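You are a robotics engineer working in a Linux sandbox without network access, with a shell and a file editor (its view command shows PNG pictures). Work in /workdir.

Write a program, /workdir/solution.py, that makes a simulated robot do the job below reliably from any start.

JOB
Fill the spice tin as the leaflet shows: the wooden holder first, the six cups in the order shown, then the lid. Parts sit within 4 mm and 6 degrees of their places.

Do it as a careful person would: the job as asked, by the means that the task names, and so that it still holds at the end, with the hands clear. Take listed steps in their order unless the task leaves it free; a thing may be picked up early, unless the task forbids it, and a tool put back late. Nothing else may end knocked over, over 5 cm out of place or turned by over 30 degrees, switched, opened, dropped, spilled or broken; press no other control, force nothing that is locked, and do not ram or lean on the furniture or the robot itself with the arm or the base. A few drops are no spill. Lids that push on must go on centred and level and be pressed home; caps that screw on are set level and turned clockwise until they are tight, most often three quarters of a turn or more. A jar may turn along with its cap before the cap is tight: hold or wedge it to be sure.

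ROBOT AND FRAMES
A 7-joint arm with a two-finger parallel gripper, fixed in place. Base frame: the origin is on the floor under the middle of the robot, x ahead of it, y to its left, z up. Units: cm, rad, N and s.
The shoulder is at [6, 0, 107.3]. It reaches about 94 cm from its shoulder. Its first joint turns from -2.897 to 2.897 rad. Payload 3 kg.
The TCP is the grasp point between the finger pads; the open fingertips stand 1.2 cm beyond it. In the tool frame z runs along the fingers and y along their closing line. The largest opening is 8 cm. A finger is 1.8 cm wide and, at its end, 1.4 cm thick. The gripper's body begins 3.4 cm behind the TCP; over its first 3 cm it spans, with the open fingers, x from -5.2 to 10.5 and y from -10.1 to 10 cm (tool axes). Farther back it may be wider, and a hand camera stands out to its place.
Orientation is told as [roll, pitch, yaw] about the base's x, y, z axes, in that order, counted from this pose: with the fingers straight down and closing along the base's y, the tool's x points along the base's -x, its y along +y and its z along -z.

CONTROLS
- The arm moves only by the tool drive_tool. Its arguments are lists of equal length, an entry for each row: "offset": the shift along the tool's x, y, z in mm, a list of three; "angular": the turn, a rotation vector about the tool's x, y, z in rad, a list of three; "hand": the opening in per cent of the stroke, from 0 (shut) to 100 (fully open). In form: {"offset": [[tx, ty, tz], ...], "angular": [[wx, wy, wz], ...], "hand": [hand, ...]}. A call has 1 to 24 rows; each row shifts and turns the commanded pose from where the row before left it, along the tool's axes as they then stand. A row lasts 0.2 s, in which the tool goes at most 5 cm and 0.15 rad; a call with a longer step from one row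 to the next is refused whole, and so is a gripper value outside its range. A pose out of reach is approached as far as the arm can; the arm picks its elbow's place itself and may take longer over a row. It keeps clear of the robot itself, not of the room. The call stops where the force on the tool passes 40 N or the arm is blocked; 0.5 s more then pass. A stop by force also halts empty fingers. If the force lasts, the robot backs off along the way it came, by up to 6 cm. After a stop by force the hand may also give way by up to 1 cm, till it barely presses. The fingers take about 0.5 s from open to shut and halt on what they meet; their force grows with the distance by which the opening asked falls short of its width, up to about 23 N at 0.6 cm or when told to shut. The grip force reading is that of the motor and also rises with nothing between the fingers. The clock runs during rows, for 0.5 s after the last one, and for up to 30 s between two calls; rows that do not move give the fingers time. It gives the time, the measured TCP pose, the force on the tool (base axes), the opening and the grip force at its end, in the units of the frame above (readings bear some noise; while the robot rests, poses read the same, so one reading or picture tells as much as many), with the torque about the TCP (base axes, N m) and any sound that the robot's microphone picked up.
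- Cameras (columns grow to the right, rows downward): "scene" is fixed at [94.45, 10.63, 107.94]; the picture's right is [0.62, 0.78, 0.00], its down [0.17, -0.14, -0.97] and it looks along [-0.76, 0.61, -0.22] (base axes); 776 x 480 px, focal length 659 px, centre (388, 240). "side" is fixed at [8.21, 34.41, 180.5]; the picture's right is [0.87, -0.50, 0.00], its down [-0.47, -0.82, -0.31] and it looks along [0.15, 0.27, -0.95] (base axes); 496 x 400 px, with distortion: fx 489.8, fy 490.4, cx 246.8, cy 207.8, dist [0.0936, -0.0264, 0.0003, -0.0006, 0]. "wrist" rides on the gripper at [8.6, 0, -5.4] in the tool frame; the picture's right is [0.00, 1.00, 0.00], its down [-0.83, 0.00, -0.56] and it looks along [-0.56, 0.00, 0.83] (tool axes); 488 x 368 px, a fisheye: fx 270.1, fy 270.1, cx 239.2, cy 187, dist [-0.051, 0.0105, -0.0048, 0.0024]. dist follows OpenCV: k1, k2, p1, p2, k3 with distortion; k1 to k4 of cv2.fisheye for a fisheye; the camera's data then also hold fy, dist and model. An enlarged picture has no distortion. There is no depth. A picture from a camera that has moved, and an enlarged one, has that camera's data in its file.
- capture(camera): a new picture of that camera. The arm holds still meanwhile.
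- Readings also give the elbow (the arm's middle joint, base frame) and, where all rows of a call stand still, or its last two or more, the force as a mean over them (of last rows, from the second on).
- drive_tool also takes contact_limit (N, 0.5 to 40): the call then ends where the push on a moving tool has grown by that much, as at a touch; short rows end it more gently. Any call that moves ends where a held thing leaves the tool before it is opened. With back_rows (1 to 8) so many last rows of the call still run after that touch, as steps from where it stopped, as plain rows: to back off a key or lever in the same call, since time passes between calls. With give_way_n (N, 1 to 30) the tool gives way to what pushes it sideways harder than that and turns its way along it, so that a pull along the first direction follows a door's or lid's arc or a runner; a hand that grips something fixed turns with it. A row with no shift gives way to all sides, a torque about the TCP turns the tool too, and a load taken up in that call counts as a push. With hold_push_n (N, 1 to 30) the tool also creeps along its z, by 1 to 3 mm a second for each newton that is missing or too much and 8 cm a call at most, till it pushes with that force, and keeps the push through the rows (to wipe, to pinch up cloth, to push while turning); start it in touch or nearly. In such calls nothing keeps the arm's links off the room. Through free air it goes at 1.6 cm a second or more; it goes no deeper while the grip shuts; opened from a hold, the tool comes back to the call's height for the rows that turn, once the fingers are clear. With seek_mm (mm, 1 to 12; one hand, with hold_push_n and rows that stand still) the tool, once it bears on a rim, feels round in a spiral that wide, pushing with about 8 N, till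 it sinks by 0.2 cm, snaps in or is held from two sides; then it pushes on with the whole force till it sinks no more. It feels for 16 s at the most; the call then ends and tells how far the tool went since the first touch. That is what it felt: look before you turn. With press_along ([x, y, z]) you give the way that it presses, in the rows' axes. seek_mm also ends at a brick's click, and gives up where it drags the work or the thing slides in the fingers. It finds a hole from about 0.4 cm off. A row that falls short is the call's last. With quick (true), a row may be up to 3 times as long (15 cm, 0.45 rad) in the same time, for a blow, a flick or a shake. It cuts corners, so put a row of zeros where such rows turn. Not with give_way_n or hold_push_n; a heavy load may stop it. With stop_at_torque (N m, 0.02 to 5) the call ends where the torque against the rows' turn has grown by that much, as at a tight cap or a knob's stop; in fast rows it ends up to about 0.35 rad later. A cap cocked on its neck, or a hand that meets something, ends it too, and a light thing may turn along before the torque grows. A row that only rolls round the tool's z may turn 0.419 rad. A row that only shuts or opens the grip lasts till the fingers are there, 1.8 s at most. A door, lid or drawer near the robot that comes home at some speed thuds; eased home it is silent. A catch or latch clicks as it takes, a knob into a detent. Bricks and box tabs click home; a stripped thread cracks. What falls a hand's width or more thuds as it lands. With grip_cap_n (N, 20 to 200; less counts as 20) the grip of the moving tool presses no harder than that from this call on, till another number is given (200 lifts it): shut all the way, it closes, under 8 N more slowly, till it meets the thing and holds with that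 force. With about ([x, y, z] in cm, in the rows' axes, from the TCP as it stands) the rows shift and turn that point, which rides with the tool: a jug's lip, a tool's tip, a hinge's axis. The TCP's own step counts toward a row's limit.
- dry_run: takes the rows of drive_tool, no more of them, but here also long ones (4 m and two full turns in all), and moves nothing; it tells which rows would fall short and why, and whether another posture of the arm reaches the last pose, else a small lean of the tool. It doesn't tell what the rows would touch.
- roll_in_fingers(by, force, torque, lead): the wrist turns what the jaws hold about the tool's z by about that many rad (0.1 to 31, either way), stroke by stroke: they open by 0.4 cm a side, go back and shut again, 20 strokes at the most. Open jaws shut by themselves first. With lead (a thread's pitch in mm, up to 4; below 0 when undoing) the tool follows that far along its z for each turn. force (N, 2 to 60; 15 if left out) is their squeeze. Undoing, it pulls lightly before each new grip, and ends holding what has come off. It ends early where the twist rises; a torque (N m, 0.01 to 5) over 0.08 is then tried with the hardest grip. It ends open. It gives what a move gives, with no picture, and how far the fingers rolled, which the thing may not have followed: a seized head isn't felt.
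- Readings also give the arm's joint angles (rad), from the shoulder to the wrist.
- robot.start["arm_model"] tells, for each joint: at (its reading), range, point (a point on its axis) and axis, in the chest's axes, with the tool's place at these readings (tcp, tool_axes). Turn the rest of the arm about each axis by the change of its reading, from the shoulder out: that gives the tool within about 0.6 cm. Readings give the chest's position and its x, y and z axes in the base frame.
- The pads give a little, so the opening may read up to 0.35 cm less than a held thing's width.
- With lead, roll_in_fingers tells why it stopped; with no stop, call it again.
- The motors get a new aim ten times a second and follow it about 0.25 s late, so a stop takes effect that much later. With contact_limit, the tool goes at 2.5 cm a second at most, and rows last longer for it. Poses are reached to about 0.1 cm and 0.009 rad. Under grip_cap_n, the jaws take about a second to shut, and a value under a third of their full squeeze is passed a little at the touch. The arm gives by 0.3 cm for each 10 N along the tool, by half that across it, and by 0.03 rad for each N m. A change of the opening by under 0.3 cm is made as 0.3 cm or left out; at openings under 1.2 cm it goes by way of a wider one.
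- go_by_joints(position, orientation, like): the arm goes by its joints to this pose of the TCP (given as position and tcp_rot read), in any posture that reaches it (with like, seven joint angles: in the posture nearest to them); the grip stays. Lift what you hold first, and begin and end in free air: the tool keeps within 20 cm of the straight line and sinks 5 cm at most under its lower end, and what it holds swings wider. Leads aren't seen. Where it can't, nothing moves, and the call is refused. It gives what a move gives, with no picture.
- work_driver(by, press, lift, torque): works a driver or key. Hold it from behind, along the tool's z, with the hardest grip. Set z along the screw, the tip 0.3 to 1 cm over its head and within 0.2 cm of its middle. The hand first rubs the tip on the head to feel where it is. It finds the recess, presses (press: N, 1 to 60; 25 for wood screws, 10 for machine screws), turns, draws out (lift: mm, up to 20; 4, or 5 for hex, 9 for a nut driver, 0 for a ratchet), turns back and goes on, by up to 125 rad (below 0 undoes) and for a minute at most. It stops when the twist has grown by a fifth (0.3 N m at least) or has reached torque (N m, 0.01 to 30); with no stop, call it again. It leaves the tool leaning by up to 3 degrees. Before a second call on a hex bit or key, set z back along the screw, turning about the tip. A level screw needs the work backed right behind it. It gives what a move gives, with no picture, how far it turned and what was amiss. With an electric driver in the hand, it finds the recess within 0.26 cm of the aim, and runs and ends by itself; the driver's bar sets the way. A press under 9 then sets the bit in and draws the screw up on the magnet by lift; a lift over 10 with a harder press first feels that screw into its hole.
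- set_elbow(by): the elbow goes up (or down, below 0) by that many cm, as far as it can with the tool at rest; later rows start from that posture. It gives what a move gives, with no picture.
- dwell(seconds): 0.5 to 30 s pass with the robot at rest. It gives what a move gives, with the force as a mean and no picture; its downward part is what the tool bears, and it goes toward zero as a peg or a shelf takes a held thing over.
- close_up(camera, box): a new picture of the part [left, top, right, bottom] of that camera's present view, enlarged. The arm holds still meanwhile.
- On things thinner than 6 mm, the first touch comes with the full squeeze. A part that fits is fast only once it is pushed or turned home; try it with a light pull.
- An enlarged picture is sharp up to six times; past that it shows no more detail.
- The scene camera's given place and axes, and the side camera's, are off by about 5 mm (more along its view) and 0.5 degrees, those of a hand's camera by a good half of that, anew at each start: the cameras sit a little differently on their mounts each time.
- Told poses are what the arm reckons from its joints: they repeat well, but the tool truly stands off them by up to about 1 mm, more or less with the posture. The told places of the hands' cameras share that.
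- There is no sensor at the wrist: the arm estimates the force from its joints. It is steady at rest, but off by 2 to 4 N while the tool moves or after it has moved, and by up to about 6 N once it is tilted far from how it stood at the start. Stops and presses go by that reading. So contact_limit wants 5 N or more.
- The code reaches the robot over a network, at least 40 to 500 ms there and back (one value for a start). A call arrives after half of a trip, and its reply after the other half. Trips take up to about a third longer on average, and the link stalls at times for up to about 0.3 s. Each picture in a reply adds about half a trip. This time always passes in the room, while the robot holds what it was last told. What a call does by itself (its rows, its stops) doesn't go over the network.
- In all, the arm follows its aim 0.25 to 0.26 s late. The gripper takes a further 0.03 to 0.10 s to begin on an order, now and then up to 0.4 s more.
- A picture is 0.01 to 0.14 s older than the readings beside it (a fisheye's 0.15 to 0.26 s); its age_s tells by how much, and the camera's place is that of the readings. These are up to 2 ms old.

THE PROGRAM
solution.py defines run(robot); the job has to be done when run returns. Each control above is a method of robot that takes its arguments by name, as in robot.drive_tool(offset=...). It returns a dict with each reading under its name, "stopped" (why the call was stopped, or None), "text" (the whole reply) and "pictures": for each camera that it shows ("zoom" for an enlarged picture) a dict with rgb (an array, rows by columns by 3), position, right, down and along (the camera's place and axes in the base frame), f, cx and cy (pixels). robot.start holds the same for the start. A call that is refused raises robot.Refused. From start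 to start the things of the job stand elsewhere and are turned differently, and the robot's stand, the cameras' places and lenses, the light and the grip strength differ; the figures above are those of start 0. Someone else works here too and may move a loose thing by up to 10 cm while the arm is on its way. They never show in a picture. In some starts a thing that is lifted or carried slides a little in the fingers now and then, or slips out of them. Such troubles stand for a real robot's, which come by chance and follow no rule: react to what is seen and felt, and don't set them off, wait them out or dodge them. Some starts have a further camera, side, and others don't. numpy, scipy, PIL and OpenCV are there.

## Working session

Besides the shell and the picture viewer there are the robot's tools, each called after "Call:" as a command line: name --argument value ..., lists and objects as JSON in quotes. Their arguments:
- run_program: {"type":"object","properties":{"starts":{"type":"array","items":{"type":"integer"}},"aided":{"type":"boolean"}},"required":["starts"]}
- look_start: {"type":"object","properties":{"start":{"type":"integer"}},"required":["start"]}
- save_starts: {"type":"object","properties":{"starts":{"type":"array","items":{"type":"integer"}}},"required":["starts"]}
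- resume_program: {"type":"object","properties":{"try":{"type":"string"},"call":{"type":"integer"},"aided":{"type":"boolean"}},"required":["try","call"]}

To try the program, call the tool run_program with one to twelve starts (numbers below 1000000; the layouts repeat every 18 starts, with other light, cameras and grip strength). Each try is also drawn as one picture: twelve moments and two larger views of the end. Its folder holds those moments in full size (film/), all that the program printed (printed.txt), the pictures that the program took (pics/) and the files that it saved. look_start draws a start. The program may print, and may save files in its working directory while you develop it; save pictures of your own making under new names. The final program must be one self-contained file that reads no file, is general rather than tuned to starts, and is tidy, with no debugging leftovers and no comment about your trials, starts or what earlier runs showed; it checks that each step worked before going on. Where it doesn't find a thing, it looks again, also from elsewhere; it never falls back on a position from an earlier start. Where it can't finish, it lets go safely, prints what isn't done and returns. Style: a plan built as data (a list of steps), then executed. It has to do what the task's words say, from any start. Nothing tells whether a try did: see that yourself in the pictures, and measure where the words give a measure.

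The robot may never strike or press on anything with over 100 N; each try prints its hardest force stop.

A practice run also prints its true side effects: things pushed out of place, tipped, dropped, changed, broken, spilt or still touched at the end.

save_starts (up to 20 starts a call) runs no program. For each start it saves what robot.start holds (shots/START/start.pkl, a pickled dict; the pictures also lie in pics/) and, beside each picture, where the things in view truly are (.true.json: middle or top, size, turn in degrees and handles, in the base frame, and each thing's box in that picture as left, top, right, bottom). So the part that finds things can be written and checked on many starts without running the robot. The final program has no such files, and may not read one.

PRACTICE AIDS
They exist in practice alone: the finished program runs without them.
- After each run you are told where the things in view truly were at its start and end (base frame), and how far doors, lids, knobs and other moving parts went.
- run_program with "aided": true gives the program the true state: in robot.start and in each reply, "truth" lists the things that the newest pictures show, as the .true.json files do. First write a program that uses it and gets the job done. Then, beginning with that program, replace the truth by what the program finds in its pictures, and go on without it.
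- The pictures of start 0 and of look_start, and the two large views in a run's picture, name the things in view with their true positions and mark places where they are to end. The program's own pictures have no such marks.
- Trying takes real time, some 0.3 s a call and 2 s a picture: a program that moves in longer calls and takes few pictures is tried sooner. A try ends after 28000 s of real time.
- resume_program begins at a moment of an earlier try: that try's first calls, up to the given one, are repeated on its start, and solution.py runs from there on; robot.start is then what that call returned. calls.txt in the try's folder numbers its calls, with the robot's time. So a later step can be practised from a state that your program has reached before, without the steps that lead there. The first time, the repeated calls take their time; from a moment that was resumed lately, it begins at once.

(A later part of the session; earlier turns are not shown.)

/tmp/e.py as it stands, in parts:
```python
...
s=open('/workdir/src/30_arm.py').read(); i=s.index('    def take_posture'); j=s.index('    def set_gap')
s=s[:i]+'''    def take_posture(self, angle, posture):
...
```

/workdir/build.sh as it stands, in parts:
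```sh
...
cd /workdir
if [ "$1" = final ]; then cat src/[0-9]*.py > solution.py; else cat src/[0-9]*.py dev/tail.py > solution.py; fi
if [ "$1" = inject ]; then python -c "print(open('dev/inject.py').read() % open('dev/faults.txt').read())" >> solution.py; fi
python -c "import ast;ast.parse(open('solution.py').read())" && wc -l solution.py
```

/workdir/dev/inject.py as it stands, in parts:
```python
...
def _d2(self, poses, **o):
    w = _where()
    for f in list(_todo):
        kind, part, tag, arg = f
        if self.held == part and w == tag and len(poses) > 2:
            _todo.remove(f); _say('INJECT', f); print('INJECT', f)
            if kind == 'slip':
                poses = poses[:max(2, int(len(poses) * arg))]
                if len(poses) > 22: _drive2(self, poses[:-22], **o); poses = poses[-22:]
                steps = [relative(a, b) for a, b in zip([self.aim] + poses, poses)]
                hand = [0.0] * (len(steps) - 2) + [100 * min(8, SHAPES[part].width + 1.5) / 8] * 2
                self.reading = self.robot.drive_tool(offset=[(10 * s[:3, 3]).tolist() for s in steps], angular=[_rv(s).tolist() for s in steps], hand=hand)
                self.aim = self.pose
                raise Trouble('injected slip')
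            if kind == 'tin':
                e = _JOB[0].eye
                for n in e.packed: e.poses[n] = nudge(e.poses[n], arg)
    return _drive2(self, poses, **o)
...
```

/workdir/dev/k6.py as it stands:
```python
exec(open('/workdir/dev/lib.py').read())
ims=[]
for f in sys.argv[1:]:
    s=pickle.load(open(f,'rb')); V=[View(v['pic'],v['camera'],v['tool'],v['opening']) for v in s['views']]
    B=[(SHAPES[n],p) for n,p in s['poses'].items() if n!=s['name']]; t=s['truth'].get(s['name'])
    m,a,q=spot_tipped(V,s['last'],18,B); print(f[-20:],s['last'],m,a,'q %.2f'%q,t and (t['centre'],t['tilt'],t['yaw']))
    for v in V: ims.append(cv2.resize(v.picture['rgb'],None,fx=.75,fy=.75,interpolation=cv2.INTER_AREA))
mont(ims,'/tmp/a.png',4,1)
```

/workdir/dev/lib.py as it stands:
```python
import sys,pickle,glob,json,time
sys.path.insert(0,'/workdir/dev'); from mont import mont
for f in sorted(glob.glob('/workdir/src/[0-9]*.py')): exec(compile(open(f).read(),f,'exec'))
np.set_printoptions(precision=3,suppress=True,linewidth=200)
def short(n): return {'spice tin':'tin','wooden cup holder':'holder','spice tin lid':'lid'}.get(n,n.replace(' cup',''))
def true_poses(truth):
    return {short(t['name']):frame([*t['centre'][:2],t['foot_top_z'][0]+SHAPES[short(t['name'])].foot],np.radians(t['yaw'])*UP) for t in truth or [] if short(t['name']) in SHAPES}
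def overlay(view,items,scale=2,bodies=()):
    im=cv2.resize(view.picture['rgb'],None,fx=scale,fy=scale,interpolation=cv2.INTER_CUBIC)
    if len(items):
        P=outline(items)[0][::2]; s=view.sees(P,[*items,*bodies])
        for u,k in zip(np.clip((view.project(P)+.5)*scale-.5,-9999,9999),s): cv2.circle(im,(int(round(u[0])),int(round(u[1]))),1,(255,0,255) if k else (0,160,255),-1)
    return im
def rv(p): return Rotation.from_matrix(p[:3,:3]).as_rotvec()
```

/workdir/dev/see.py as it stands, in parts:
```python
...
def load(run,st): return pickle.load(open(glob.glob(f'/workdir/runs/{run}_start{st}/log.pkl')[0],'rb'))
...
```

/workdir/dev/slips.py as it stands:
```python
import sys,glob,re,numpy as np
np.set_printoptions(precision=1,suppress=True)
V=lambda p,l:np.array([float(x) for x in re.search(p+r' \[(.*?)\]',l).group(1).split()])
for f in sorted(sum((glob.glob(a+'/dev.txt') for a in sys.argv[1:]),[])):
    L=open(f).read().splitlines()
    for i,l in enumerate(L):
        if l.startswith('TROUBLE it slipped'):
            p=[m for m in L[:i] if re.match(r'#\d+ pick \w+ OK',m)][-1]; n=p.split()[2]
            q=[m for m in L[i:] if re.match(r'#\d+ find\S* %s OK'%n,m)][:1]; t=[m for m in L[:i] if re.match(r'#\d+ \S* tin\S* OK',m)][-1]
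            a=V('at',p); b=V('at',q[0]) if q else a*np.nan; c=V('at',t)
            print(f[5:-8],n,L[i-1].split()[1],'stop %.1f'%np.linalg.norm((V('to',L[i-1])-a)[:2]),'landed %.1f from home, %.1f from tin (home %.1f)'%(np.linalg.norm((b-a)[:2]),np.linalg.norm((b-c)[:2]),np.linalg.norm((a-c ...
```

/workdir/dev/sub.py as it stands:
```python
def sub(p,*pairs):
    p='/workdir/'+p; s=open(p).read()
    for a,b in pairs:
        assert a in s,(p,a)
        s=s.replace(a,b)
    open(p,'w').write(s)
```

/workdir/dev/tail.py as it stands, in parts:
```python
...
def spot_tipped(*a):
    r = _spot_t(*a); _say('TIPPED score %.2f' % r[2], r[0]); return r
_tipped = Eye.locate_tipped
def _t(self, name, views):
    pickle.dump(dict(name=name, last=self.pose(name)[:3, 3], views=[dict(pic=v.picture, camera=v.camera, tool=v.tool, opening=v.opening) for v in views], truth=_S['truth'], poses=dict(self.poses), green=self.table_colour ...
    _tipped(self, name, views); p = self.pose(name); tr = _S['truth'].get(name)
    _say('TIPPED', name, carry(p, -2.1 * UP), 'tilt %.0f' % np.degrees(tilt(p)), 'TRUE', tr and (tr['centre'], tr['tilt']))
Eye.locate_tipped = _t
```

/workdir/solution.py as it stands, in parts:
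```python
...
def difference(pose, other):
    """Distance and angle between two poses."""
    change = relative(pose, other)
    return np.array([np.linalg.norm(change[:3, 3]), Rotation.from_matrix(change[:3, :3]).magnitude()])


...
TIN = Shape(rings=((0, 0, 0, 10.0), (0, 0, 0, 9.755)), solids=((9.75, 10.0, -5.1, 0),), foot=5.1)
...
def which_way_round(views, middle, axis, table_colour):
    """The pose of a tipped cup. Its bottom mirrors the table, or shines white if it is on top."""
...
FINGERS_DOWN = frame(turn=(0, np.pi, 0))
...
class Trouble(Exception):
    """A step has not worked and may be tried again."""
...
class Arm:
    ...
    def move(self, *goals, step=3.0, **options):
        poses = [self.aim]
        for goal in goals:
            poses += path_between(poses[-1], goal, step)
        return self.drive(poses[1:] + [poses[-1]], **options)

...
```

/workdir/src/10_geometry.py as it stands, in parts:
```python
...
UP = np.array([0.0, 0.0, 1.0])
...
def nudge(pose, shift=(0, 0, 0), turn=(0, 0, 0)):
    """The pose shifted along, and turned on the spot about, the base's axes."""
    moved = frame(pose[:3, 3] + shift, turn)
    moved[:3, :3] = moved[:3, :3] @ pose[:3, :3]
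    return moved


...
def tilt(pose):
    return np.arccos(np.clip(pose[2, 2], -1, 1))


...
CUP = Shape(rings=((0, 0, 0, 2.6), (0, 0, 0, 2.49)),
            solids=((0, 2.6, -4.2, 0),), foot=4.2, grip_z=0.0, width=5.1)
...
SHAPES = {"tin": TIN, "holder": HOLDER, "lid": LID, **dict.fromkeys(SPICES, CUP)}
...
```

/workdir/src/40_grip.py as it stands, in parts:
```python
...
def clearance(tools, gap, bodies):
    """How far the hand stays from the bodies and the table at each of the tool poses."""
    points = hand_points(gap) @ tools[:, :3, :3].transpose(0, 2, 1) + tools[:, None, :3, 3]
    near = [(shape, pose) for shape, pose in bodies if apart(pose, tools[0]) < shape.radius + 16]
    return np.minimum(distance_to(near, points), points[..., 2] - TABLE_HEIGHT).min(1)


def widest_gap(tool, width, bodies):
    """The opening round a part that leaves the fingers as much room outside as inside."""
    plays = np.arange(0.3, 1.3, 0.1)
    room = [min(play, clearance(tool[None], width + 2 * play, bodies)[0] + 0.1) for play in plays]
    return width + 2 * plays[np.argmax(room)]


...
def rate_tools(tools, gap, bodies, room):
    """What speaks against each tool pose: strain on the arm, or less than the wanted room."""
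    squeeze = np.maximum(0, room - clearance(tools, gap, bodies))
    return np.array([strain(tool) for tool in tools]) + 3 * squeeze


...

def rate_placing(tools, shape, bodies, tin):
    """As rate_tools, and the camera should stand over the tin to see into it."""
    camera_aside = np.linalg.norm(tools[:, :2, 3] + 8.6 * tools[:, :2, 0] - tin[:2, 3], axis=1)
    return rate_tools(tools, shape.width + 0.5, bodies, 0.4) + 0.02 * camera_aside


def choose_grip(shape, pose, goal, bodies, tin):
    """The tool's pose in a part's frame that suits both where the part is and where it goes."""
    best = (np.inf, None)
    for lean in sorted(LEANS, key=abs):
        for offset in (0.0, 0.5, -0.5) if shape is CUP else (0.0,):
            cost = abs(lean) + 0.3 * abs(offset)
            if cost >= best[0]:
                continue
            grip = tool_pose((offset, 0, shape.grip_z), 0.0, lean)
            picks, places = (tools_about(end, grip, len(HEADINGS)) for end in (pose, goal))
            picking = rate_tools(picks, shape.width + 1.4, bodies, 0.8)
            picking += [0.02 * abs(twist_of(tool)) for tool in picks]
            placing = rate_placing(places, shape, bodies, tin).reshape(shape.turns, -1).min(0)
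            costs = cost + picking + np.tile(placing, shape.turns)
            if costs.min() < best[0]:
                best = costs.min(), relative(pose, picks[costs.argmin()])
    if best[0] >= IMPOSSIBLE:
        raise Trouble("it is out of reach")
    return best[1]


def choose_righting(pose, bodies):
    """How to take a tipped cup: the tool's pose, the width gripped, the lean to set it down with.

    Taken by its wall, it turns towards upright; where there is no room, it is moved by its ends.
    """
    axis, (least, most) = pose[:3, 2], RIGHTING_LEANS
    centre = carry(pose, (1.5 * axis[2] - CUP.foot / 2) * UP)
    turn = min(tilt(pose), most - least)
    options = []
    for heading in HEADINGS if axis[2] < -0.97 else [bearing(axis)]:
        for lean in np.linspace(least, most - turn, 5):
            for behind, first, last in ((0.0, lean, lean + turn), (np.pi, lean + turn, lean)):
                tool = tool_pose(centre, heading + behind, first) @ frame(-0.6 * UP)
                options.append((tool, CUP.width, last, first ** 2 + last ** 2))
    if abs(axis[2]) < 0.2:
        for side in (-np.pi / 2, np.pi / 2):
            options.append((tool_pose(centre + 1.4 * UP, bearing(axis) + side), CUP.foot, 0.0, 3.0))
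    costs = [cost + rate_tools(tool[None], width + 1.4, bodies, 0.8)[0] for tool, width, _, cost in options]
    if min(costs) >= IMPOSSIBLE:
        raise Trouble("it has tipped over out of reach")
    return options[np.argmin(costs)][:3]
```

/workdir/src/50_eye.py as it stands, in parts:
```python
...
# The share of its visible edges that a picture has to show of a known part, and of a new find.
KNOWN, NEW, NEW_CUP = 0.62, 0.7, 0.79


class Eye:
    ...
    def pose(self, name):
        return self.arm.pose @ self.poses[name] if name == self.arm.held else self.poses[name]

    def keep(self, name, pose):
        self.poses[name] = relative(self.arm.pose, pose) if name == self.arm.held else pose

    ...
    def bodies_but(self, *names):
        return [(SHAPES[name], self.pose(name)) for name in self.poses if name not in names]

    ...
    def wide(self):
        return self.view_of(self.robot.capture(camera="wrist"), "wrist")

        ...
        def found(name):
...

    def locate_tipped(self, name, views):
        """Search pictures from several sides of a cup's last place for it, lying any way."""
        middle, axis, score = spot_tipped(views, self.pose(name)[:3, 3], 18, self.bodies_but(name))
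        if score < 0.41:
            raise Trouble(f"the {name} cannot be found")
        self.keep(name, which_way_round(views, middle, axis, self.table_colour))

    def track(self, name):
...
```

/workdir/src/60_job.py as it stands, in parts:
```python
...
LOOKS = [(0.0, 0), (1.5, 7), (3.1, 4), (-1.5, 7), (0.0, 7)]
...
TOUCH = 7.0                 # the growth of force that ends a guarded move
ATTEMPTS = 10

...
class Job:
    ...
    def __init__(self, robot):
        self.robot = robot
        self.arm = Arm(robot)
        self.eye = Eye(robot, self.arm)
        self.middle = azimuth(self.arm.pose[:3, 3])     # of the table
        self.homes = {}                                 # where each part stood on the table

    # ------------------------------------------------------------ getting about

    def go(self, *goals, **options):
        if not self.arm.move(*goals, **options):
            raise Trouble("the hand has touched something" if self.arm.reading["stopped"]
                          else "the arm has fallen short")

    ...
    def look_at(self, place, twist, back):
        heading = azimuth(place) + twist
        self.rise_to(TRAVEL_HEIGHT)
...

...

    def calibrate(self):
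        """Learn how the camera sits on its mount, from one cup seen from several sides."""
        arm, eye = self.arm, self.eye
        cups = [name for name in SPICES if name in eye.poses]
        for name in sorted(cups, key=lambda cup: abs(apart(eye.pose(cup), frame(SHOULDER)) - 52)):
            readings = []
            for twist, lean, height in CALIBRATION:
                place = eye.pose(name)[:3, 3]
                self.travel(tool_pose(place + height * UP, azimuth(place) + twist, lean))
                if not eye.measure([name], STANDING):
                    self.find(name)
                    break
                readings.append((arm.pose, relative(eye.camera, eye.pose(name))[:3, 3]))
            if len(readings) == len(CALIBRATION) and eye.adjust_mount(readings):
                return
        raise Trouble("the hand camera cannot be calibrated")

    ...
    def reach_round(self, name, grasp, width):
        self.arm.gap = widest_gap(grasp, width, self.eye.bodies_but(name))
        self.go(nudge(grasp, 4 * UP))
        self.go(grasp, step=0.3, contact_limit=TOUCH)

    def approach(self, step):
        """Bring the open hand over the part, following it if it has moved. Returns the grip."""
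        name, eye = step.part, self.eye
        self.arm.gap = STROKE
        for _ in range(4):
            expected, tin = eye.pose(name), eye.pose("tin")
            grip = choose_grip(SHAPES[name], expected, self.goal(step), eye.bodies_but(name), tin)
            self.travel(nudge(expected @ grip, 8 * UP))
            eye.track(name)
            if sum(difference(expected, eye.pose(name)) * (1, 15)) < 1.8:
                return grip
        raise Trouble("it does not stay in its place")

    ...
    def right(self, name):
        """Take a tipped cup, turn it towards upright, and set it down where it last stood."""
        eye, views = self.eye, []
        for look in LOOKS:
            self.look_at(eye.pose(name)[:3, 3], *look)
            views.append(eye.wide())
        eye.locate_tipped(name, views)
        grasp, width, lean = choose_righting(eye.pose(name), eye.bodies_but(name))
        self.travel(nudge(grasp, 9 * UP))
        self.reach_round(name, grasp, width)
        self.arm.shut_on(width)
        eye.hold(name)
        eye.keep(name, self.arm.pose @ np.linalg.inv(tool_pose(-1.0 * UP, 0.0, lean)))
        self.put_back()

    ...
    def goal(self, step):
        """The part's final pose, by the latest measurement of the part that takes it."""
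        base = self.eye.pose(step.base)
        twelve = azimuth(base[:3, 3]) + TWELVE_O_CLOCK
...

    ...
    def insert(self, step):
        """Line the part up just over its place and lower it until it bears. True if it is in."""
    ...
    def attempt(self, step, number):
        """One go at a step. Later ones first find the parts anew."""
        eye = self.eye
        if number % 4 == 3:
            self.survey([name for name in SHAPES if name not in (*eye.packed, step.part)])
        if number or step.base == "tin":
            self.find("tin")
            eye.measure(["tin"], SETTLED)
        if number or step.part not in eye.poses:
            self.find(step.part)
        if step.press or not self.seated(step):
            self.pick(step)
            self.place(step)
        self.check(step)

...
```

View /tmp/a.png

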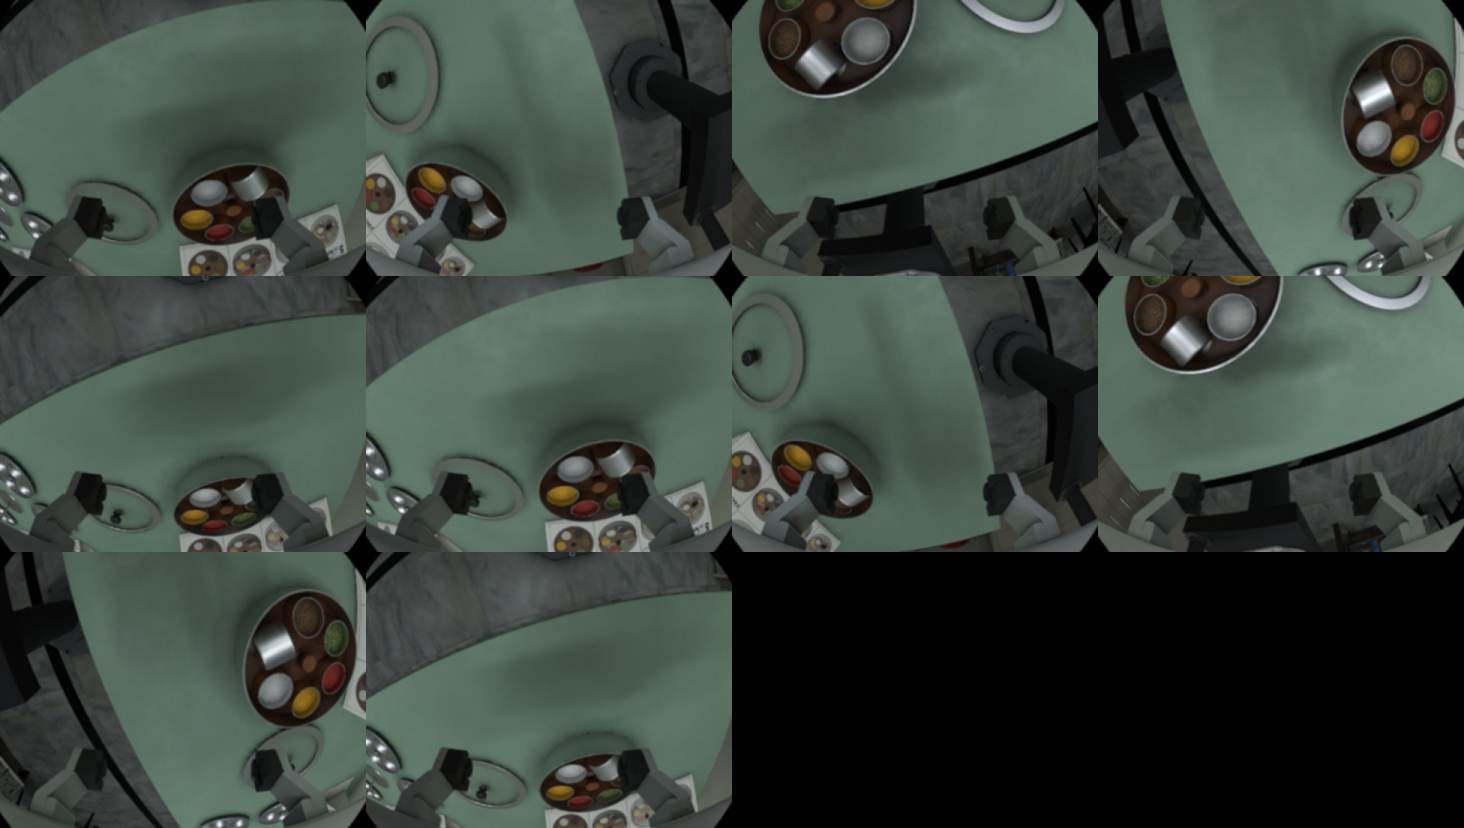

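```bash
cd /workdir && python dev/slips.py 'runs/0[12]*' 'runs/03*' 2>&1 | tail -60 | cut -c1-130; ls runs/*/tipped*.pkl | wc -l; cat dev/q1.py
```

```text
010_start10 fenn bring stop 14.9 landed 7.7 from home, 24.5 from tin (home 31.9) z 78.22
010_start15 must lift stop 0.4 landed 0.1 from home, 18.8 from tin (home 18.8) z 78.29
010_start17 turm lift stop 0.1 landed 4.9 from home, 15.5 from tin (home 19.6) z 78.21
010_start17 lid bring stop 9.5 landed 5.8 from home, 19.9 from tin (home 25.1) z 74.68
010_start18 hold bring stop 9.6 landed 5.2 from home, 21.9 from tin (home 27.1) z 75.82
010_start18 chil lift stop 0.1 landed 0.3 from home, 33.3 from tin (home 33.5) z 78.35
012_start40 turm lift stop 0.1 landed 1.3 from home, 26.1 from tin (home 26.9) z 78.19
012_start40 must bring stop 3.9 landed 2.2 from home, 23.2 from tin (home 25.4) z 78.17
012_start42 lid bring stop 14.2 landed 9.2 from home, 18.3 from tin (home 27.5) z 77.38
012_start50 chil bring stop 14.2 landed 9.4 from home, 27.3 from tin (home 36.2) z 78.16
012_start50 must lift stop 0.5 landed 2.2 from home, 18.3 from tin (home 17.0) z 78.15
012_start51 turm bring stop 5.8 landed 3.5 from home, 24.9 from tin (home 28.4) z 78.19
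013_start53 fenn lift stop 0.2 landed 2.6 from home, 37.1 from tin (home 34.5) z 78.23
013_start53 fenn lift stop 0.1 landed 0.2 from home, 37.1 from tin (home 37.1) z 78.17
013_start53 salt lift stop 0.1 landed 2.8 from home, 31.5 from tin (home 29.0) z 78.21
029_start66 hold bring stop 4.8 landed 0.8 from home, 22.8 from tin (home 23.6) z 75.52
029_start66 chil lift stop 0.0 landed 0.5 from home, 12.8 from tin (home 12.5) z 78.13
029_start67 cumi lift stop 0.0 landed 0.4 from home, 16.8 from tin (home 17.1) z 78.27
030_start67 hold lift stop 0.1 landed 0.1 from home, 23.1 from tin (home 23.1) z 75.69
030_start70 turm find/right/put_back stop 2.3 landed 4.5 from home, 24.5 from tin (home 21.0) z 76.74
031_start70 salt lift stop 0.1 landed 5.4 from home, 33.5 from tin (home 38.9) z 78.24
031_start71 cumi lift stop 0.0 landed 0.3 from home, 18.3 from tin (home 18.2) z 78.25
031_start71 cumi lift stop 0.0 landed 0.1 from home, 18.2 from tin (home 18.3) z 78.24
031_start71 cumi lift stop 0.1 landed 2.4 from home, 17.4 from tin (home 18.2) z 78.2
031_start71 fenn lift stop 0.5 landed 0.1 from home, 34.4 from tin (home 34.5) z 78.23
032_start67 hold lift stop 0.0 landed 0.0 from home, 23.1 from tin (home 23.1) z 75.67
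032_start67 hold lift stop 0.0 landed 0.2 from home, 23.2 from tin (home 23.1) z 75.68
032_start67 cumi find/right/put_back stop 4.2 landed 0.6 from home, 24.9 from tin (home 24.3) z 78.26
032_start67 lid bring stop 11.7 landed 5.9 from home, 20.0 from tin (home 25.8) z 74.8
032_start71 chil lift stop 0.0 landed 1.8 from home, 40.0 from tin (home 38.4) z 78.24
032_start79 lid lift stop 0.0 landed 0.2 from home, 22.9 from tin (home 23.0) z 74.81
032_start83 salt lift stop 0.0 landed 1.1 from home, 19.1 from tin (home 19.7) z 78.21
033_start84 turm lift stop 0.1 landed 3.6 from home, 24.4 from tin (home 21.1) z 78.13
033_start84 lid lift stop 0.0 landed 0.2 from home, 22.5 from tin (home 22.4) z 74.74
033_start86 chil bring stop 20.3 landed 15.5 from home, 21.8 from tin (home 36.3) z 78.31
94
import glob,re,collections,numpy as np
R=collections.defaultdict(list)
for f in glob.glob('/workdir/runs/0[123]*/dev.txt'):
    for l in open(f):
        m=re.match(r'#\d+ (\S*(?:survey|find)) (\w+)\S* OK q \[(.*?)\].*TRUE err \[(.*?)\] tilt (\d+)',l)
        if m:
            q=max(map(float,m[3].split(','))); e=np.array(m[4].split(),float); n=m[2] if m[2] in('tin','hold','lid') else 'cup'
            R[n,np.abs(e).max()<0.8 and int(m[5])<60].append(q)
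for k,v in sorted(R.items()): print(k,len(v),np.sort(v)[:14] if k[1] else np.sort(v)[-14:])
for f in sorted(glob.glob('/workdir/runs/0[123]*/dev.txt')):
    for l in open(f):
        m=re.match(r'(#\d+) (\S*(?:survey|find)) (\w+)\S* OK q \[(.*?)\] at (\[.*?\]).*TRUE err \[(.*?)\] tilt (\d+)',l)
        if m:
            q=max(map(float,m[4].split(','))); e=np.array(m[6].split(),float)
            if not(np.abs(e).max()<0.8 and int(m[7])<60) and q>0.78 and int(m[7])<60: print(f[14:-8],m[1],m[2],m[3],q,m[5],e,m[7])
```

```bash
cd /workdir && cat > dev/r1.py <<'E'
exec(open('/workdir/dev/lib.py').read())
L=pickle.load(open('/workdir/runs/033_start86/log.pkl','rb'))
for i in (100,119,148):
    l=L[i]; pose=l['m']@l['group'][0][1]; tool=l['tool']; B=[(SHAPES[n],p) for n,p in l['others']]
    grasp=nudge(tool,-8*UP)
    print(i,'tilt %.0f'%np.degrees(tilt(pose)),'tool y',tool[:3,1],'z',tool[:3,2])
    for h in (3,2,1.5,1,.5,0):
        t=nudge(grasp,h*UP)[None]
        print('  ',h,'own %.2f'%clearance(t,6.5,[(CUP,pose)])[0],'others %.2f'%clearance(t,6.5,B)[0])
E
python dev/r1.py
```

```text
100 tilt 43 tool y [-0.929 -0.106 -0.355] z [ 0.348 -0.58  -0.736]
   3 own 1.00 others 1.14
   2 own 0.26 others 0.59
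   1.5 own 0.07 others 0.59
   1 own 0.21 others 0.59
   0.5 own 0.39 others 0.59
   0 own 0.58 others 0.37
119 tilt 52 tool y [-0.736 -0.614 -0.286] z [ 0.644 -0.504 -0.575]
   3 own 0.80 others 1.18
   2 own 0.35 others 0.44
   1.5 own 0.36 others 0.28
   1 own 0.42 others 0.28
   0.5 own 0.54 others 0.28
   0 own 0.64 others 0.28
148 tilt 52 tool y [-0.735 -0.612 -0.29 ] z [ 0.644 -0.499 -0.579]
   3 own 0.75 others 1.13
   2 own 0.34 others 0.42
   1.5 own 0.35 others 0.29
   1 own 0.41 others 0.29
   0.5 own 0.53 others 0.29
   0 own 0.64 others 0.29
```

```bash
cd /workdir && python - <<'E'
import sys; sys.path.insert(0,'dev')
from sub import sub
sub('src/40_grip.py',
('''def rate_placing(''','''def rate_picking(tools, width, bodies, barred):
    """As rate_tools; the fingers should shut level, and not come where they were stopped before."""
    repeats = [sum(all(difference(tool, other) < (2.0, 0.4)) for other in barred) for tool in tools]
    return rate_tools(tools, width + 1.4, bodies, 0.8) + 2 * np.abs(tools[:, 2, 1]) + 2 * np.array(repeats)


def rate_placing('''),
("def choose_grip(shape, pose, goal, bodies, tin):","def choose_grip(shape, pose, goal, bodies, tin, barred):"),
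("""            picking = rate_tools(picks, shape.width + 1.4, bodies, 0.8)
""","""            picking = rate_picking(picks, shape.width, bodies, barred)
            picking += [2 * max(0, tilt(tool @ FINGERS_DOWN) - abs(lean)) for tool in picks]
"""),
("def choose_righting(pose, bodies):","def choose_righting(pose, bodies, barred):"),
("cost + rate_tools(tool[None], width + 1.4, bodies, 0.8)[0] for","cost + rate_picking(tool[None], width, bodies, barred)[0] for"),
)
sub('src/50_eye.py',
('''    def locate_tipped(self, name, views):
        """Search pictures from several sides of a cup's last place for it, lying any way."""
        middle, axis, score = spot_tipped(views, self.pose(name)[:3, 3], 18, self.bodies_but(name))
        if score < 0.41:
            raise Trouble(f"the {name} cannot be found")
        self.keep(name, which_way_round(views, middle, axis, self.table_colour))
''','''    def locate_tipped(self, name, views, centre, span):
        """Search pictures from several sides of a place for a cup lying any way. True if found."""
        middle, axis, score = spot_tipped(views, centre, span, self.bodies_but(name))
        if score >= TIPPED_CUP:
            self.keep(name, which_way_round(views, middle, axis, self.table_colour))
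        return score >= TIPPED_CUP
'''),
("KNOWN, NEW, NEW_CUP = 0.62, 0.7, 0.79\n","KNOWN, NEW, NEW_CUP = 0.62, 0.7, 0.79\nTIPPED_CUP = 0.41           # how well the pictures have to show the silhouette of a tipped cup\n"),
)
sub('src/60_job.py',
("""        self.homes = {}                                 # where each part stood on the table
""","""        self.homes = {}                                 # where each part stood on the table
        self.barred = []                                # grasps that the hand has not got to
"""),
("""        self.arm.gap = widest_gap(grasp, width, self.eye.bodies_but(name))
        self.go(nudge(grasp, 4 * UP))
        self.go(grasp, step=0.3, contact_limit=TOUCH)
""",'''        """Come down round the part, square to the line along which the fingers shut."""
        self.arm.gap = widest_gap(grasp, width, self.eye.bodies_but(name))
        self.go(nudge(grasp, 4 * (UP - grasp[2, 1] * grasp[:3, 1])))
        if not self.arm.move(grasp, step=0.3, contact_limit=TOUCH):
            self.barred.append(grasp)
            raise Trouble("the fingers do not get round it")
'''),
("""            expected, tin = eye.pose(name), eye.pose("tin")
            grip = choose_grip(SHAPES[name], expected, self.goal(step), eye.bodies_but(name), tin)
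""","""            expected, tin, bodies = eye.pose(name), eye.pose("tin"), eye.bodies_but(name)
            grip = choose_grip(SHAPES[name], expected, self.goal(step), bodies, tin, self.barred)
"""),
("""        eye, views = self.eye, []
        for look in LOOKS:
            self.look_at(eye.pose(name)[:3, 3], *look)
            views.append(eye.wide())
        eye.locate_tipped(name, views)
        grasp, width, lean = choose_righting(eye.pose(name), eye.bodies_but(name))
""","""        eye = self.eye
        self.find_tipped(name)
        grasp, width, lean = choose_righting(eye.pose(name), eye.bodies_but(name), self.barred)
"""),
('''    def calibrate(self):''','''    def find_tipped(self, name):
        """Look from all sides for a cup that has tipped over: round its last place, then in the tin."""
        for near, span in ((name, 18), ("tin", TIN.radius)):
            place, views = self.eye.pose(near)[:3, 3], []
            for look in LOOKS:
                self.look_at(place, *look)
                views.append(self.eye.wide())
            if self.eye.locate_tipped(name, views, place, span):
                return
        raise Trouble(f"the {name} cannot be found")

    def calibrate(self):'''),
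)
sub('dev/tail.py',
("def _t(self, name, views):","def _t(self, name, views, centre, span):"),
("last=self.pose(name)[:3, 3], views","last=centre, span=span, views"),
("'tipped%d.pkl' % len(_log)","'tipped%d_%d.pkl' % (len(_log), span)"),
("_tipped(self, name, views); p","ok = _tipped(self, name, views, centre, span); p"),
("'TRUE', tr and (tr['centre'], tr['tilt']))\n","'TRUE', tr and (tr['centre'], tr['tilt']), ok); return ok\n"),
)
sub('dev/inject.py',
("                self.aim = self.pose\n","                self.aim = self.pose\n                self.reading = self.robot.drive_tool(offset=[[0, 0, 0]] * 3, angular=[[0, 0, 0]] * 3, hand=[0, 0, 0])\n"),
)
sub('dev/k6.py',("s['last'],18,B","s['last'],s.get('span',18),B"))
E
cp dev/faults.txt dev/faults_all.txt
cat > dev/faults.txt <<'E'
[[('slip','turmeric','bring',0.8),('slip','fennel','bring',0.85),('slip','salt','bring',0.75),('slip','mustard','bring',0.8)],
 [('slip','chilli','bring',0.8),('slip','cumin','bring',0.85),('slip','salt','bring',0.85),('slip','mustard','bring',0.75)],
 [('slip','cumin','bring',0.75),('slip','fennel','bring',0.8),('slip','salt','bring',0.8),('slip','mustard','bring',0.85)],
 [('slip','turmeric','bring',0.75),('slip','cumin','bring',0.8),('slip','mustard','bring',0.85)]]
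E
sed -i 's/^ATTEMPTS = 10/ATTEMPTS = 10/' src/60_job.py; ./build.sh inject; echo "ATTEMPTS = 6" >> solution.py
```

```text
1424 solution.py
```

Call:
run_program --starts '[86,87,88,89,90,91]' --aided true

```text
start 86: the program ran to its end; ended at 1121 s after 536 calls; force stops 0; side effects: none; picture: runs/034_start86/film.png
truly, at the start (base frame, cm): spice tin middle [29.9, 65.5, 76.6], turned -174.0 degrees; wooden cup holder middle [4.6, 65.5, 76.1], turned -170.0 degrees; turmeric cup middle [47.0, 47.6, 76.1], turned -168.0 degrees; chilli cup middle [-0.4, 45.6, 76.1], turned -154.0 degrees; fennel cup middle [32.7, 40.0, 76.1], turned -81.0 degrees; cumin cup middle [45.2, 38.9, 76.1], turned 5.0 degrees; mustard cup middle [32.7, 48.9, 76.1], turned 30.0 degrees; salt cup middle [18.0, 45.5, 76.1], turned -139.0 degrees; spice tin lid middle [56.6, 64.4, 75.6], turned -83.0 degrees
truly, at the end (base frame, cm): spice tin middle [29.9, 65.5, 76.6], turned -174.0 degrees; wooden cup holder middle [29.7, 65.7, 76.5], turned 170.0 degrees; turmeric cup middle [35.9, 64.6, 76.5], turned 106.0 degrees; chilli cup middle [33.8, 70.4, 76.5], turned 160.0 degrees; fennel cup middle [31.9, 60.2, 77.6], turned 62.0 degrees; cumin cup middle [23.6, 66.9, 76.5], turned 156.0 degrees; mustard cup middle [32.7, 48.9, 76.1], turned 30.0 degrees; salt cup middle [18.0, 45.5, 76.1], turned -139.0 degrees; spice tin lid middle [56.6, 64.4, 75.6], turned -83.0 degrees
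chilli: it slipped out of the fingers
turmeric: it slipped out of the fingers
INJECT ('slip', 'cumin', 'bring', 0.75)
cumin: injected slip
INJECT ('slip', 'fennel', 'bring', 0.8)
fennel: injected slip
fennel: the fennel cannot be found
fennel: the fennel cannot be found
fennel: the fennel cannot be found
fennel: the fennel cannot be found
fennel: the fennel cannot be found
Stopped (fennel: given up after 6 attempts). Not done: fennel, salt, mustard, lid.

start 87: the program ran to its end; ended at 1992 s after 1150 calls; force stops 0; side effects: none; picture: runs/034_start87/film.png
truly, at the start (base frame, cm): spice tin middle [18.6, 69.6, 76.6], turned -179.0 degrees; wooden cup holder middle [-7.6, 70.1, 76.1], turned 1.0 degrees; turmeric cup middle [38.8, 49.7, 76.1], turned 44.0 degrees; chilli cup middle [-11.1, 52.7, 76.1], turned 180.0 degrees; fennel cup middle [48.2, 52.1, 76.1], turned -155.0 degrees; cumin cup middle [12.1, 49.4, 76.1], turned -59.0 degrees; mustard cup middle [22.0, 51.2, 76.1], turned -169.0 degrees; salt cup middle [1.6, 47.7, 76.1], turned -88.0 degrees; spice tin lid middle [42.8, 69.8, 75.6], turned 177.0 degrees
truly, at the end (base frame, cm): spice tin middle [18.6, 69.6, 76.6], turned -179.0 degrees; wooden cup holder middle [18.6, 69.8, 76.5], turned -1.0 degrees; turmeric cup middle [24.8, 69.7, 76.5], turned -8.0 degrees; chilli cup middle [21.8, 75.1, 76.5], turned 134.0 degrees; fennel cup middle [15.5, 75.1, 76.5], turned -85.0 degrees; cumin cup middle [12.3, 69.9, 76.5], turned 141.0 degrees; mustard cup middle [15.4, 64.3, 77.6], turned -17.0 degrees; salt cup middle [21.7, 64.4, 76.5], turned -80.0 degrees; spice tin lid middle [42.8, 69.8, 75.6], turned 177.0 degrees
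INJECT ('slip', 'turmeric', 'bring', 0.75)
turmeric: injected slip
INJECT ('slip', 'cumin', 'bring', 0.8)
cumin: injected slip
cumin: the cumin cannot be found
cumin: it had tipped over
INJECT ('slip', 'mustard', 'bring', 0.85)
mustard: injected slip
mustard: the mustard cannot be found
mustard: the mustard cannot be found
mustard: the mustard cannot be found
mustard: the mustard cannot be found
mustard: the mustard cannot be found
Stopped (mustard: given up after 6 attempts). Not done: mustard, lid.

start 88: the program ran to its end; ended at 681 s after 441 calls; force stops 0; side effects: none; picture: runs/034_start88/film.png
truly, at the start (base frame, cm): spice tin middle [8.9, 73.3, 76.6], turned -179.0 degrees; wooden cup holder middle [-16.8, 73.6, 76.1], turned 138.0 degrees; turmeric cup middle [20.4, 55.7, 76.1], turned 50.0 degrees; chilli cup middle [-14.1, 53.3, 76.1], turned 59.0 degrees; fennel cup middle [30.0, 51.9, 76.1], turned -132.0 degrees; cumin cup middle [-5.7, 53.3, 76.1], turned 76.0 degrees; mustard cup middle [2.6, 55.1, 76.1], turned 161.0 degrees; salt cup middle [-23.9, 52.6, 76.1], turned -108.0 degrees; spice tin lid middle [33.4, 71.5, 75.6], turned -179.0 degrees
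truly, at the end (base frame, cm): spice tin middle [9.0, 73.3, 76.6], turned -179.0 degrees; wooden cup holder middle [9.1, 73.3, 76.5], turned 127.0 degrees; turmeric cup middle [15.1, 74.2, 76.5], turned 149.0 degrees; chilli cup middle [11.4, 79.1, 76.5], turned 22.0 degrees; fennel cup middle [5.3, 78.2, 76.5], turned -150.0 degrees; cumin cup middle [2.8, 72.6, 76.5], turned 154.0 degrees; mustard cup middle [6.8, 67.6, 76.5], turned 158.0 degrees; salt cup middle [12.9, 68.5, 76.5], turned -55.0 degrees; spice tin lid middle [9.0, 73.4, 80.2], turned -156.0 degrees
INJECT ('slip', 'turmeric', 'bring', 0.8)
turmeric: injected slip
INJECT ('slip', 'fennel', 'bring', 0.85)
fennel: injected slip
INJECT ('slip', 'salt', 'bring', 0.75)
salt: injected slip
mustard: it is not between the fingers
INJECT ('slip', 'mustard', 'bring', 0.8)
mustard: injected slip
The tin is filled and its lid is on.

start 89: the program ran to its end; ended at 1649 s after 860 calls; force stops 0; side effects: none; picture: runs/034_start89/film.png
truly, at the start (base frame, cm): spice tin middle [15.4, 69.8, 76.6], turned 176.0 degrees; wooden cup holder middle [-8.6, 68.3, 76.1], turned -173.0 degrees; turmeric cup middle [26.3, 53.6, 76.1], turned 23.0 degrees; chilli cup middle [-16.5, 48.5, 76.1], turned 135.0 degrees; fennel cup middle [45.8, 53.5, 76.1], turned 22.0 degrees; cumin cup middle [9.7, 52.6, 76.1], turned -179.0 degrees; mustard cup middle [18.3, 52.3, 76.1], turned 179.0 degrees; salt cup middle [-7.1, 51.7, 76.1], turned 101.0 degrees; spice tin lid middle [40.2, 73.8, 75.6], turned -179.0 degrees
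truly, at the end (base frame, cm): spice tin middle [15.4, 69.8, 76.6], turned 176.0 degrees; wooden cup holder middle [15.5, 70.0, 76.5], turned -178.0 degrees; turmeric cup middle [21.7, 70.1, 76.5], turned -55.0 degrees; chilli cup middle [18.3, 75.4, 76.5], turned -82.0 degrees; fennel cup middle [12.1, 75.2, 76.5], turned 89.0 degrees; cumin cup middle [9.3, 69.8, 76.5], turned 41.0 degrees; mustard cup middle [18.3, 52.3, 76.1], turned 179.0 degrees; salt cup middle [12.5, 64.4, 77.6], turned 122.0 degrees; spice tin lid middle [40.2, 73.8, 75.6], turned -179.0 degrees
INJECT ('slip', 'chilli', 'bring', 0.8)
chilli: injected slip
INJECT ('slip', 'cumin', 'bring', 0.85)
cumin: injected slip
INJECT ('slip', 'salt', 'bring', 0.85)
salt: injected slip
salt: the fingers do not get round it
salt: the fingers do not get round it
salt: the fingers do not get round it
salt: the fingers do not get round it
salt: the fingers do not get round it
Stopped (salt: given up after 6 attempts). Not done: salt, mustard, lid.

start 90: the program ran to its end; ended at 973 s after 535 calls; force stops 0; side effects: none; picture: runs/034_start90/film.png
truly, at the start (base frame, cm): spice tin middle [20.7, 72.6, 76.6], turned 180.0 degrees; wooden cup holder middle [-6.2, 70.4, 76.1], turned -167.0 degrees; turmeric cup middle [26.2, 54.2, 76.1], turned -119.0 degrees; chilli cup middle [-4.5, 50.6, 76.1], turned -162.0 degrees; fennel cup middle [49.0, 56.6, 76.1], turned -144.0 degrees; cumin cup middle [-12.6, 52.3, 76.1], turned -83.0 degrees; mustard cup middle [38.7, 59.1, 76.1], turned -15.0 degrees; salt cup middle [12.6, 57.4, 76.1], turned 114.0 degrees; spice tin lid middle [44.4, 77.1, 75.6], turned 82.0 degrees
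truly, at the end (base frame, cm): spice tin middle [20.7, 72.6, 76.6], turned 180.0 degrees; wooden cup holder middle [20.7, 72.7, 76.5], turned 178.0 degrees; turmeric cup middle [27.0, 72.5, 76.5], turned 159.0 degrees; chilli cup middle [24.1, 78.0, 76.5], turned 161.0 degrees; fennel cup middle [17.8, 78.2, 76.5], turned -54.0 degrees; cumin cup middle [14.5, 72.9, 76.5], turned 62.0 degrees; mustard cup middle [17.4, 67.4, 76.5], turned -66.0 degrees; salt cup middle [23.6, 67.2, 76.5], turned -131.0 degrees; spice tin lid middle [20.8, 72.7, 80.2], turned 100.0 degrees
INJECT ('slip', 'cumin', 'bring', 0.75)
cumin: injected slip
INJECT ('slip', 'fennel', 'bring', 0.8)
fennel: injected slip
INJECT ('slip', 'salt', 'bring', 0.8)
salt: injected slip
salt: it had tipped over
INJECT ('slip', 'mustard', 'bring', 0.85)
mustard: injected slip
The tin is filled and its lid is on.

start 91: the program ran to its end; ended at 1951 s after 1031 calls; force stops 0; side effects: none; picture: runs/034_start91/film.png
truly, at the start (base frame, cm): spice tin middle [14.7, 70.1, 76.6], turned -168.0 degrees; wooden cup holder middle [-9.6, 70.4, 76.1], turned -6.0 degrees; turmeric cup middle [30.4, 48.2, 76.1], turned 114.0 degrees; chilli cup middle [-14.9, 53.1, 76.1], turned -159.0 degrees; fennel cup middle [8.4, 45.1, 76.1], turned 169.0 degrees; cumin cup middle [-12.0, 44.4, 76.1], turned 90.0 degrees; mustard cup middle [19.5, 49.3, 76.1], turned -81.0 degrees; salt cup middle [-2.0, 45.4, 76.1], turned -89.0 degrees; spice tin lid middle [40.8, 68.8, 75.6], turned -11.0 degrees
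truly, at the end (base frame, cm): spice tin middle [14.7, 70.1, 76.6], turned -168.0 degrees; wooden cup holder middle [14.8, 70.1, 76.5], turned 3.0 degrees; turmeric cup middle [20.9, 70.4, 76.5], turned 155.0 degrees; chilli cup middle [17.6, 75.6, 76.5], turned 159.0 degrees; fennel cup middle [11.5, 75.3, 76.5], turned -159.0 degrees; cumin cup middle [8.6, 69.8, 76.5], turned -79.0 degrees; mustard cup middle [12.0, 64.5, 77.6], turned 5.0 degrees; salt cup middle [18.2, 65.0, 76.5], turned -76.0 degrees; spice tin lid middle [40.8, 68.8, 75.6], turned -11.0 degrees
INJECT ('slip', 'turmeric', 'bring', 0.75)
turmeric: injected slip
turmeric: it slipped out of the fingers
turmeric: it had tipped over
turmeric: it had tipped over
turmeric: it slipped out of the fingers
INJECT ('slip', 'cumin', 'bring', 0.8)
cumin: injected slip
INJECT ('slip', 'mustard', 'bring', 0.85)
mustard: injected slip
mustard: the mustard cannot be found
mustard: the mustard cannot be found
mustard: the mustard cannot be found
mustard: the mustard cannot be found
mustard: the mustard cannot be found
Stopped (mustard: given up after 6 attempts). Not done: mustard, lid.
```

```bash
cd /workdir && grep -c "^INJECT" runs/034*/printed.txt; for s in 86 87 89 90 91; do echo == $s; grep -A1 "^TIPPED score" runs/034_start$s/dev.txt | grep -v '^--' | paste - - | cut -c1-170 | head -9; done; grep -B5 "TROUBLE the fingers" runs/034_start89/dev.txt | cut -c1-200 | head -14; ls runs/034*/tipped*_10.pkl
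```

```text
runs/034_start86/printed.txt:2
runs/034_start87/printed.txt:3
runs/034_start88/printed.txt:4
runs/034_start89/printed.txt:3
runs/034_start90/printed.txt:4
runs/034_start91/printed.txt:3
== 86
TIPPED score 0.31 [12.5  85.74 76.6 ]	TIPPED fennel [28.74 68.83 83.03] tilt 0 TRUE ([31.9, 60.2, 77.6], 120) False
TIPPED score 0.40 [31.86 60.23 77.71]	TIPPED fennel [28.74 68.83 83.03] tilt 0 TRUE ([31.9, 60.2, 77.6], 120) False
TIPPED score 0.31 [12.54 85.71 76.6 ]	TIPPED fennel [28.74 68.83 83.03] tilt 0 TRUE ([31.9, 60.2, 77.6], 120) False
TIPPED score 0.39 [31.84 60.23 77.68]	TIPPED fennel [28.74 68.83 83.03] tilt 0 TRUE ([31.9, 60.2, 77.6], 120) False
TIPPED score 0.31 [12.52 85.63 76.6 ]	TIPPED fennel [28.74 68.83 83.03] tilt 0 TRUE ([31.9, 60.2, 77.6], 120) False
TIPPED score 0.38 [31.85 60.25 77.72]	TIPPED fennel [28.74 68.83 83.03] tilt 0 TRUE ([31.9, 60.2, 77.6], 120) False
TIPPED score 0.32 [23.74 86.4  76.1 ]	TIPPED fennel [28.74 68.83 83.03] tilt 0 TRUE ([31.9, 60.2, 77.6], 120) False
TIPPED score 0.38 [31.83 60.26 77.71]	TIPPED fennel [28.74 68.83 83.03] tilt 0 TRUE ([31.9, 60.2, 77.6], 120) False
TIPPED score 0.32 [23.71 86.27 76.1 ]	TIPPED fennel [28.74 68.83 83.03] tilt 0 TRUE ([31.9, 60.2, 77.6], 120) False
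== 87
TIPPED score 0.40 [15.39 64.35 77.6 ]	TIPPED cumin [12.48 66.82 82.96] tilt 0 TRUE ([15.3, 64.3, 77.6], 77) False
TIPPED score 0.38 [15.44 64.28 77.4 ]	TIPPED cumin [12.48 66.82 82.96] tilt 0 TRUE ([15.3, 64.3, 77.6], 77) False
TIPPED score 0.41 [15.42 64.33 77.62]	TIPPED cumin [15.42 64.33 77.62] tilt 77 TRUE ([15.3, 64.3, 77.6], 77) True
TIPPED score 0.38 [15.4 64.4 77.6]	TIPPED mustard [16.5  62.82 83.12] tilt 0 TRUE ([15.4, 64.3, 77.6], 74) False
TIPPED score 0.36 [15.37 64.41 77.76]	TIPPED mustard [16.5  62.82 83.12] tilt 0 TRUE ([15.4, 64.3, 77.6], 74) False
TIPPED score 0.38 [15.38 64.46 77.57]	TIPPED mustard [16.5  62.82 83.12] tilt 0 TRUE ([15.4, 64.3, 77.6], 74) False
TIPPED score 0.37 [15.39 64.39 77.75]	TIPPED mustard [16.5  62.82 83.12] tilt 0 TRUE ([15.4, 64.3, 77.6], 74) False
TIPPED score 0.38 [15.35 64.42 77.53]	TIPPED mustard [16.5  62.82 83.12] tilt 0 TRUE ([15.4, 64.3, 77.6], 74) False
TIPPED score 0.37 [15.32 64.47 77.65]	TIPPED mustard [16.5  62.82 83.12] tilt 0 TRUE ([15.4, 64.3, 77.6], 74) False
== 89
TIPPED score 0.42 [12.61 64.47 77.48]	TIPPED salt [12.61 64.47 77.48] tilt 87 TRUE ([12.5, 64.4, 77.6], 89) True
TIPPED score 0.42 [12.58 64.46 77.49]	TIPPED salt [12.58 64.46 77.49] tilt 87 TRUE ([12.5, 64.4, 77.6], 89) True
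TIPPED score 0.42 [12.56 64.43 77.54]	TIPPED salt [12.56 64.43 77.54] tilt 87 TRUE ([12.5, 64.4, 77.6], 89) True
TIPPED score 0.42 [12.58 64.42 77.48]	TIPPED salt [12.58 64.42 77.48] tilt 87 TRUE ([12.5, 64.4, 77.6], 89) True
TIPPED score 0.42 [12.58 64.47 77.47]	TIPPED salt [12.58 64.47 77.47] tilt 88 TRUE ([12.5, 64.4, 77.6], 89) True
== 90
TIPPED score 0.39 [17.48 67.46 77.61]	TIPPED salt [23.05 66.78 82.96] tilt 0 TRUE ([17.5, 67.5, 77.5], 50) False
TIPPED score 0.43 [17.43 67.38 77.41]	TIPPED salt [17.43 67.38 77.41] tilt 47 TRUE ([17.5, 67.5, 77.5], 50) True
== 91
TIPPED score 0.68 [31.77 59.36 76.1 ]	TIPPED turmeric [31.77 59.36 76.1 ] tilt 180 TRUE ([31.8, 59.4, 76.1], 180) True
TIPPED score 0.69 [34.  54.9 76.1]	TIPPED turmeric [34.  54.9 76.1] tilt 180 TRUE ([34.0, 54.9, 76.1], 180) True
TIPPED score 0.58 [31.69 47.24 76.6 ]	TIPPED turmeric [31.69 47.24 76.6 ] tilt 90 TRUE ([31.6, 47.2, 76.6], 90) True
TIPPED score 0.40 [11.98 64.63 77.62]	TIPPED mustard [13.21 62.96 83.06] tilt 0 TRUE ([12.0, 64.5, 77.6], 91) False
TIPPED score 0.37 [11.88 64.7  77.45]	TIPPED mustard [13.21 62.96 83.06] tilt 0 TRUE ([12.0, 64.5, 77.6], 91) False
TIPPED score 0.40 [11.96 64.63 77.57]	TIPPED mustard [13.21 62.96 83.06] tilt 0 TRUE ([12.0, 64.5, 77.6], 91) False
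TIPPED score 0.38 [12.04 64.64 77.48]	TIPPED mustard [13.21 62.96 83.06] tilt 0 TRUE ([12.0, 64.5, 77.6], 91) False
TIPPED score 0.41 [11.96 64.62 77.59]	TIPPED mustard [13.21 62.96 83.06] tilt 0 TRUE ([12.0, 64.5, 77.6], 91) False
TIPPED score 0.37 [12.02 64.66 77.5 ]	TIPPED mustard [13.21 62.96 83.06] tilt 0 TRUE ([12.0, 64.5, 77.6], 91) False
TIPPED score 0.42 [12.61 64.47 77.48]
TIPPED salt [12.61 64.47 77.48] tilt 87 TRUE ([12.5, 64.4, 77.6], 89) True
     mv find/right t681 n11  to [12.72 64.58 87.89] tw 0.67 lean 0.00 err [0.04 0.07 0.01] 0.003 F [-1.6 -1.9  0.4] op 7.98 j3 0.06 j7 -0.65   
     mv find/right t682 n3  to [12.79 64.57 82.86] tw 0.67 lean 0.00 err [ 0.11  0.06 -0.02] 0.004 F [-1.  -1.5  0.1] op 6.58 j3 0.03 j7 -0.66   
     mv find/right t685 n17 {'contact_limit': 7.0} to [12.76 64.57 80.41] tw 0.68 lean 0.00 err [0.08 0.06 1.53] 0.003 F [-0.5  0.4  3.2] op 6.57 j3 0.04 j7 -0.65  stopped in row 11: the force on the 
TROUBLE the fingers do not get round it
--
TIPPED score 0.42 [12.58 64.46 77.49]
TIPPED salt [12.58 64.46 77.49] tilt 87 TRUE ([12.5, 64.4, 77.6], 89) True
     mv find/right t916 n25  to [12.86 64.61 87.02] tw 2.27 lean 0.45 err [ 0.01 -0.03 -0.01] 0.003 F [ 0.  -0.2  1.1] op 7.98 j3 0.41 j7 -2.35   
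     mv find/right t918 n3  to [12.81 64.64 82.07] tw 2.28 lean 0.45 err [-0.04 -0.    0.04] 0.005 F [ 0.3 -0.5 -0.9] op 5.68 j3 0.40 j7 -2.36   
     mv find/right t920 n17 {'contact_limit': 7.0} to [12.85 64.63 80.09] tw 2.27 lean 0.45 err [-0.   -0.01  2.06] 0.003 F [ 0.9 -0.1  2.7] op 5.67 j3 0.37 j7 -2.37  stopped in row 10: the force on t
TROUBLE the fingers do not get round it
--
runs/034_start86/tipped105_10.pkl
runs/034_start86/tipped121_10.pkl
runs/034_start86/tipped141_10.pkl
runs/034_start86/tipped157_10.pkl
runs/034_start86/tipped173_10.pkl
runs/034_start87/tipped156_10.pkl
runs/034_start87/tipped370_10.pkl
runs/034_start87/tipped443_10.pkl
runs/034_start87/tipped520_10.pkl
runs/034_start87/tipped595_10.pkl
runs/034_start87/tipped668_10.pkl
runs/034_start90/tipped183_10.pkl
runs/034_start91/tipped258_10.pkl
runs/034_start91/tipped315_10.pkl
runs/034_start91/tipped376_10.pkl
runs/034_start91/tipped435_10.pkl
runs/034_start91/tipped494_10.pkl
```

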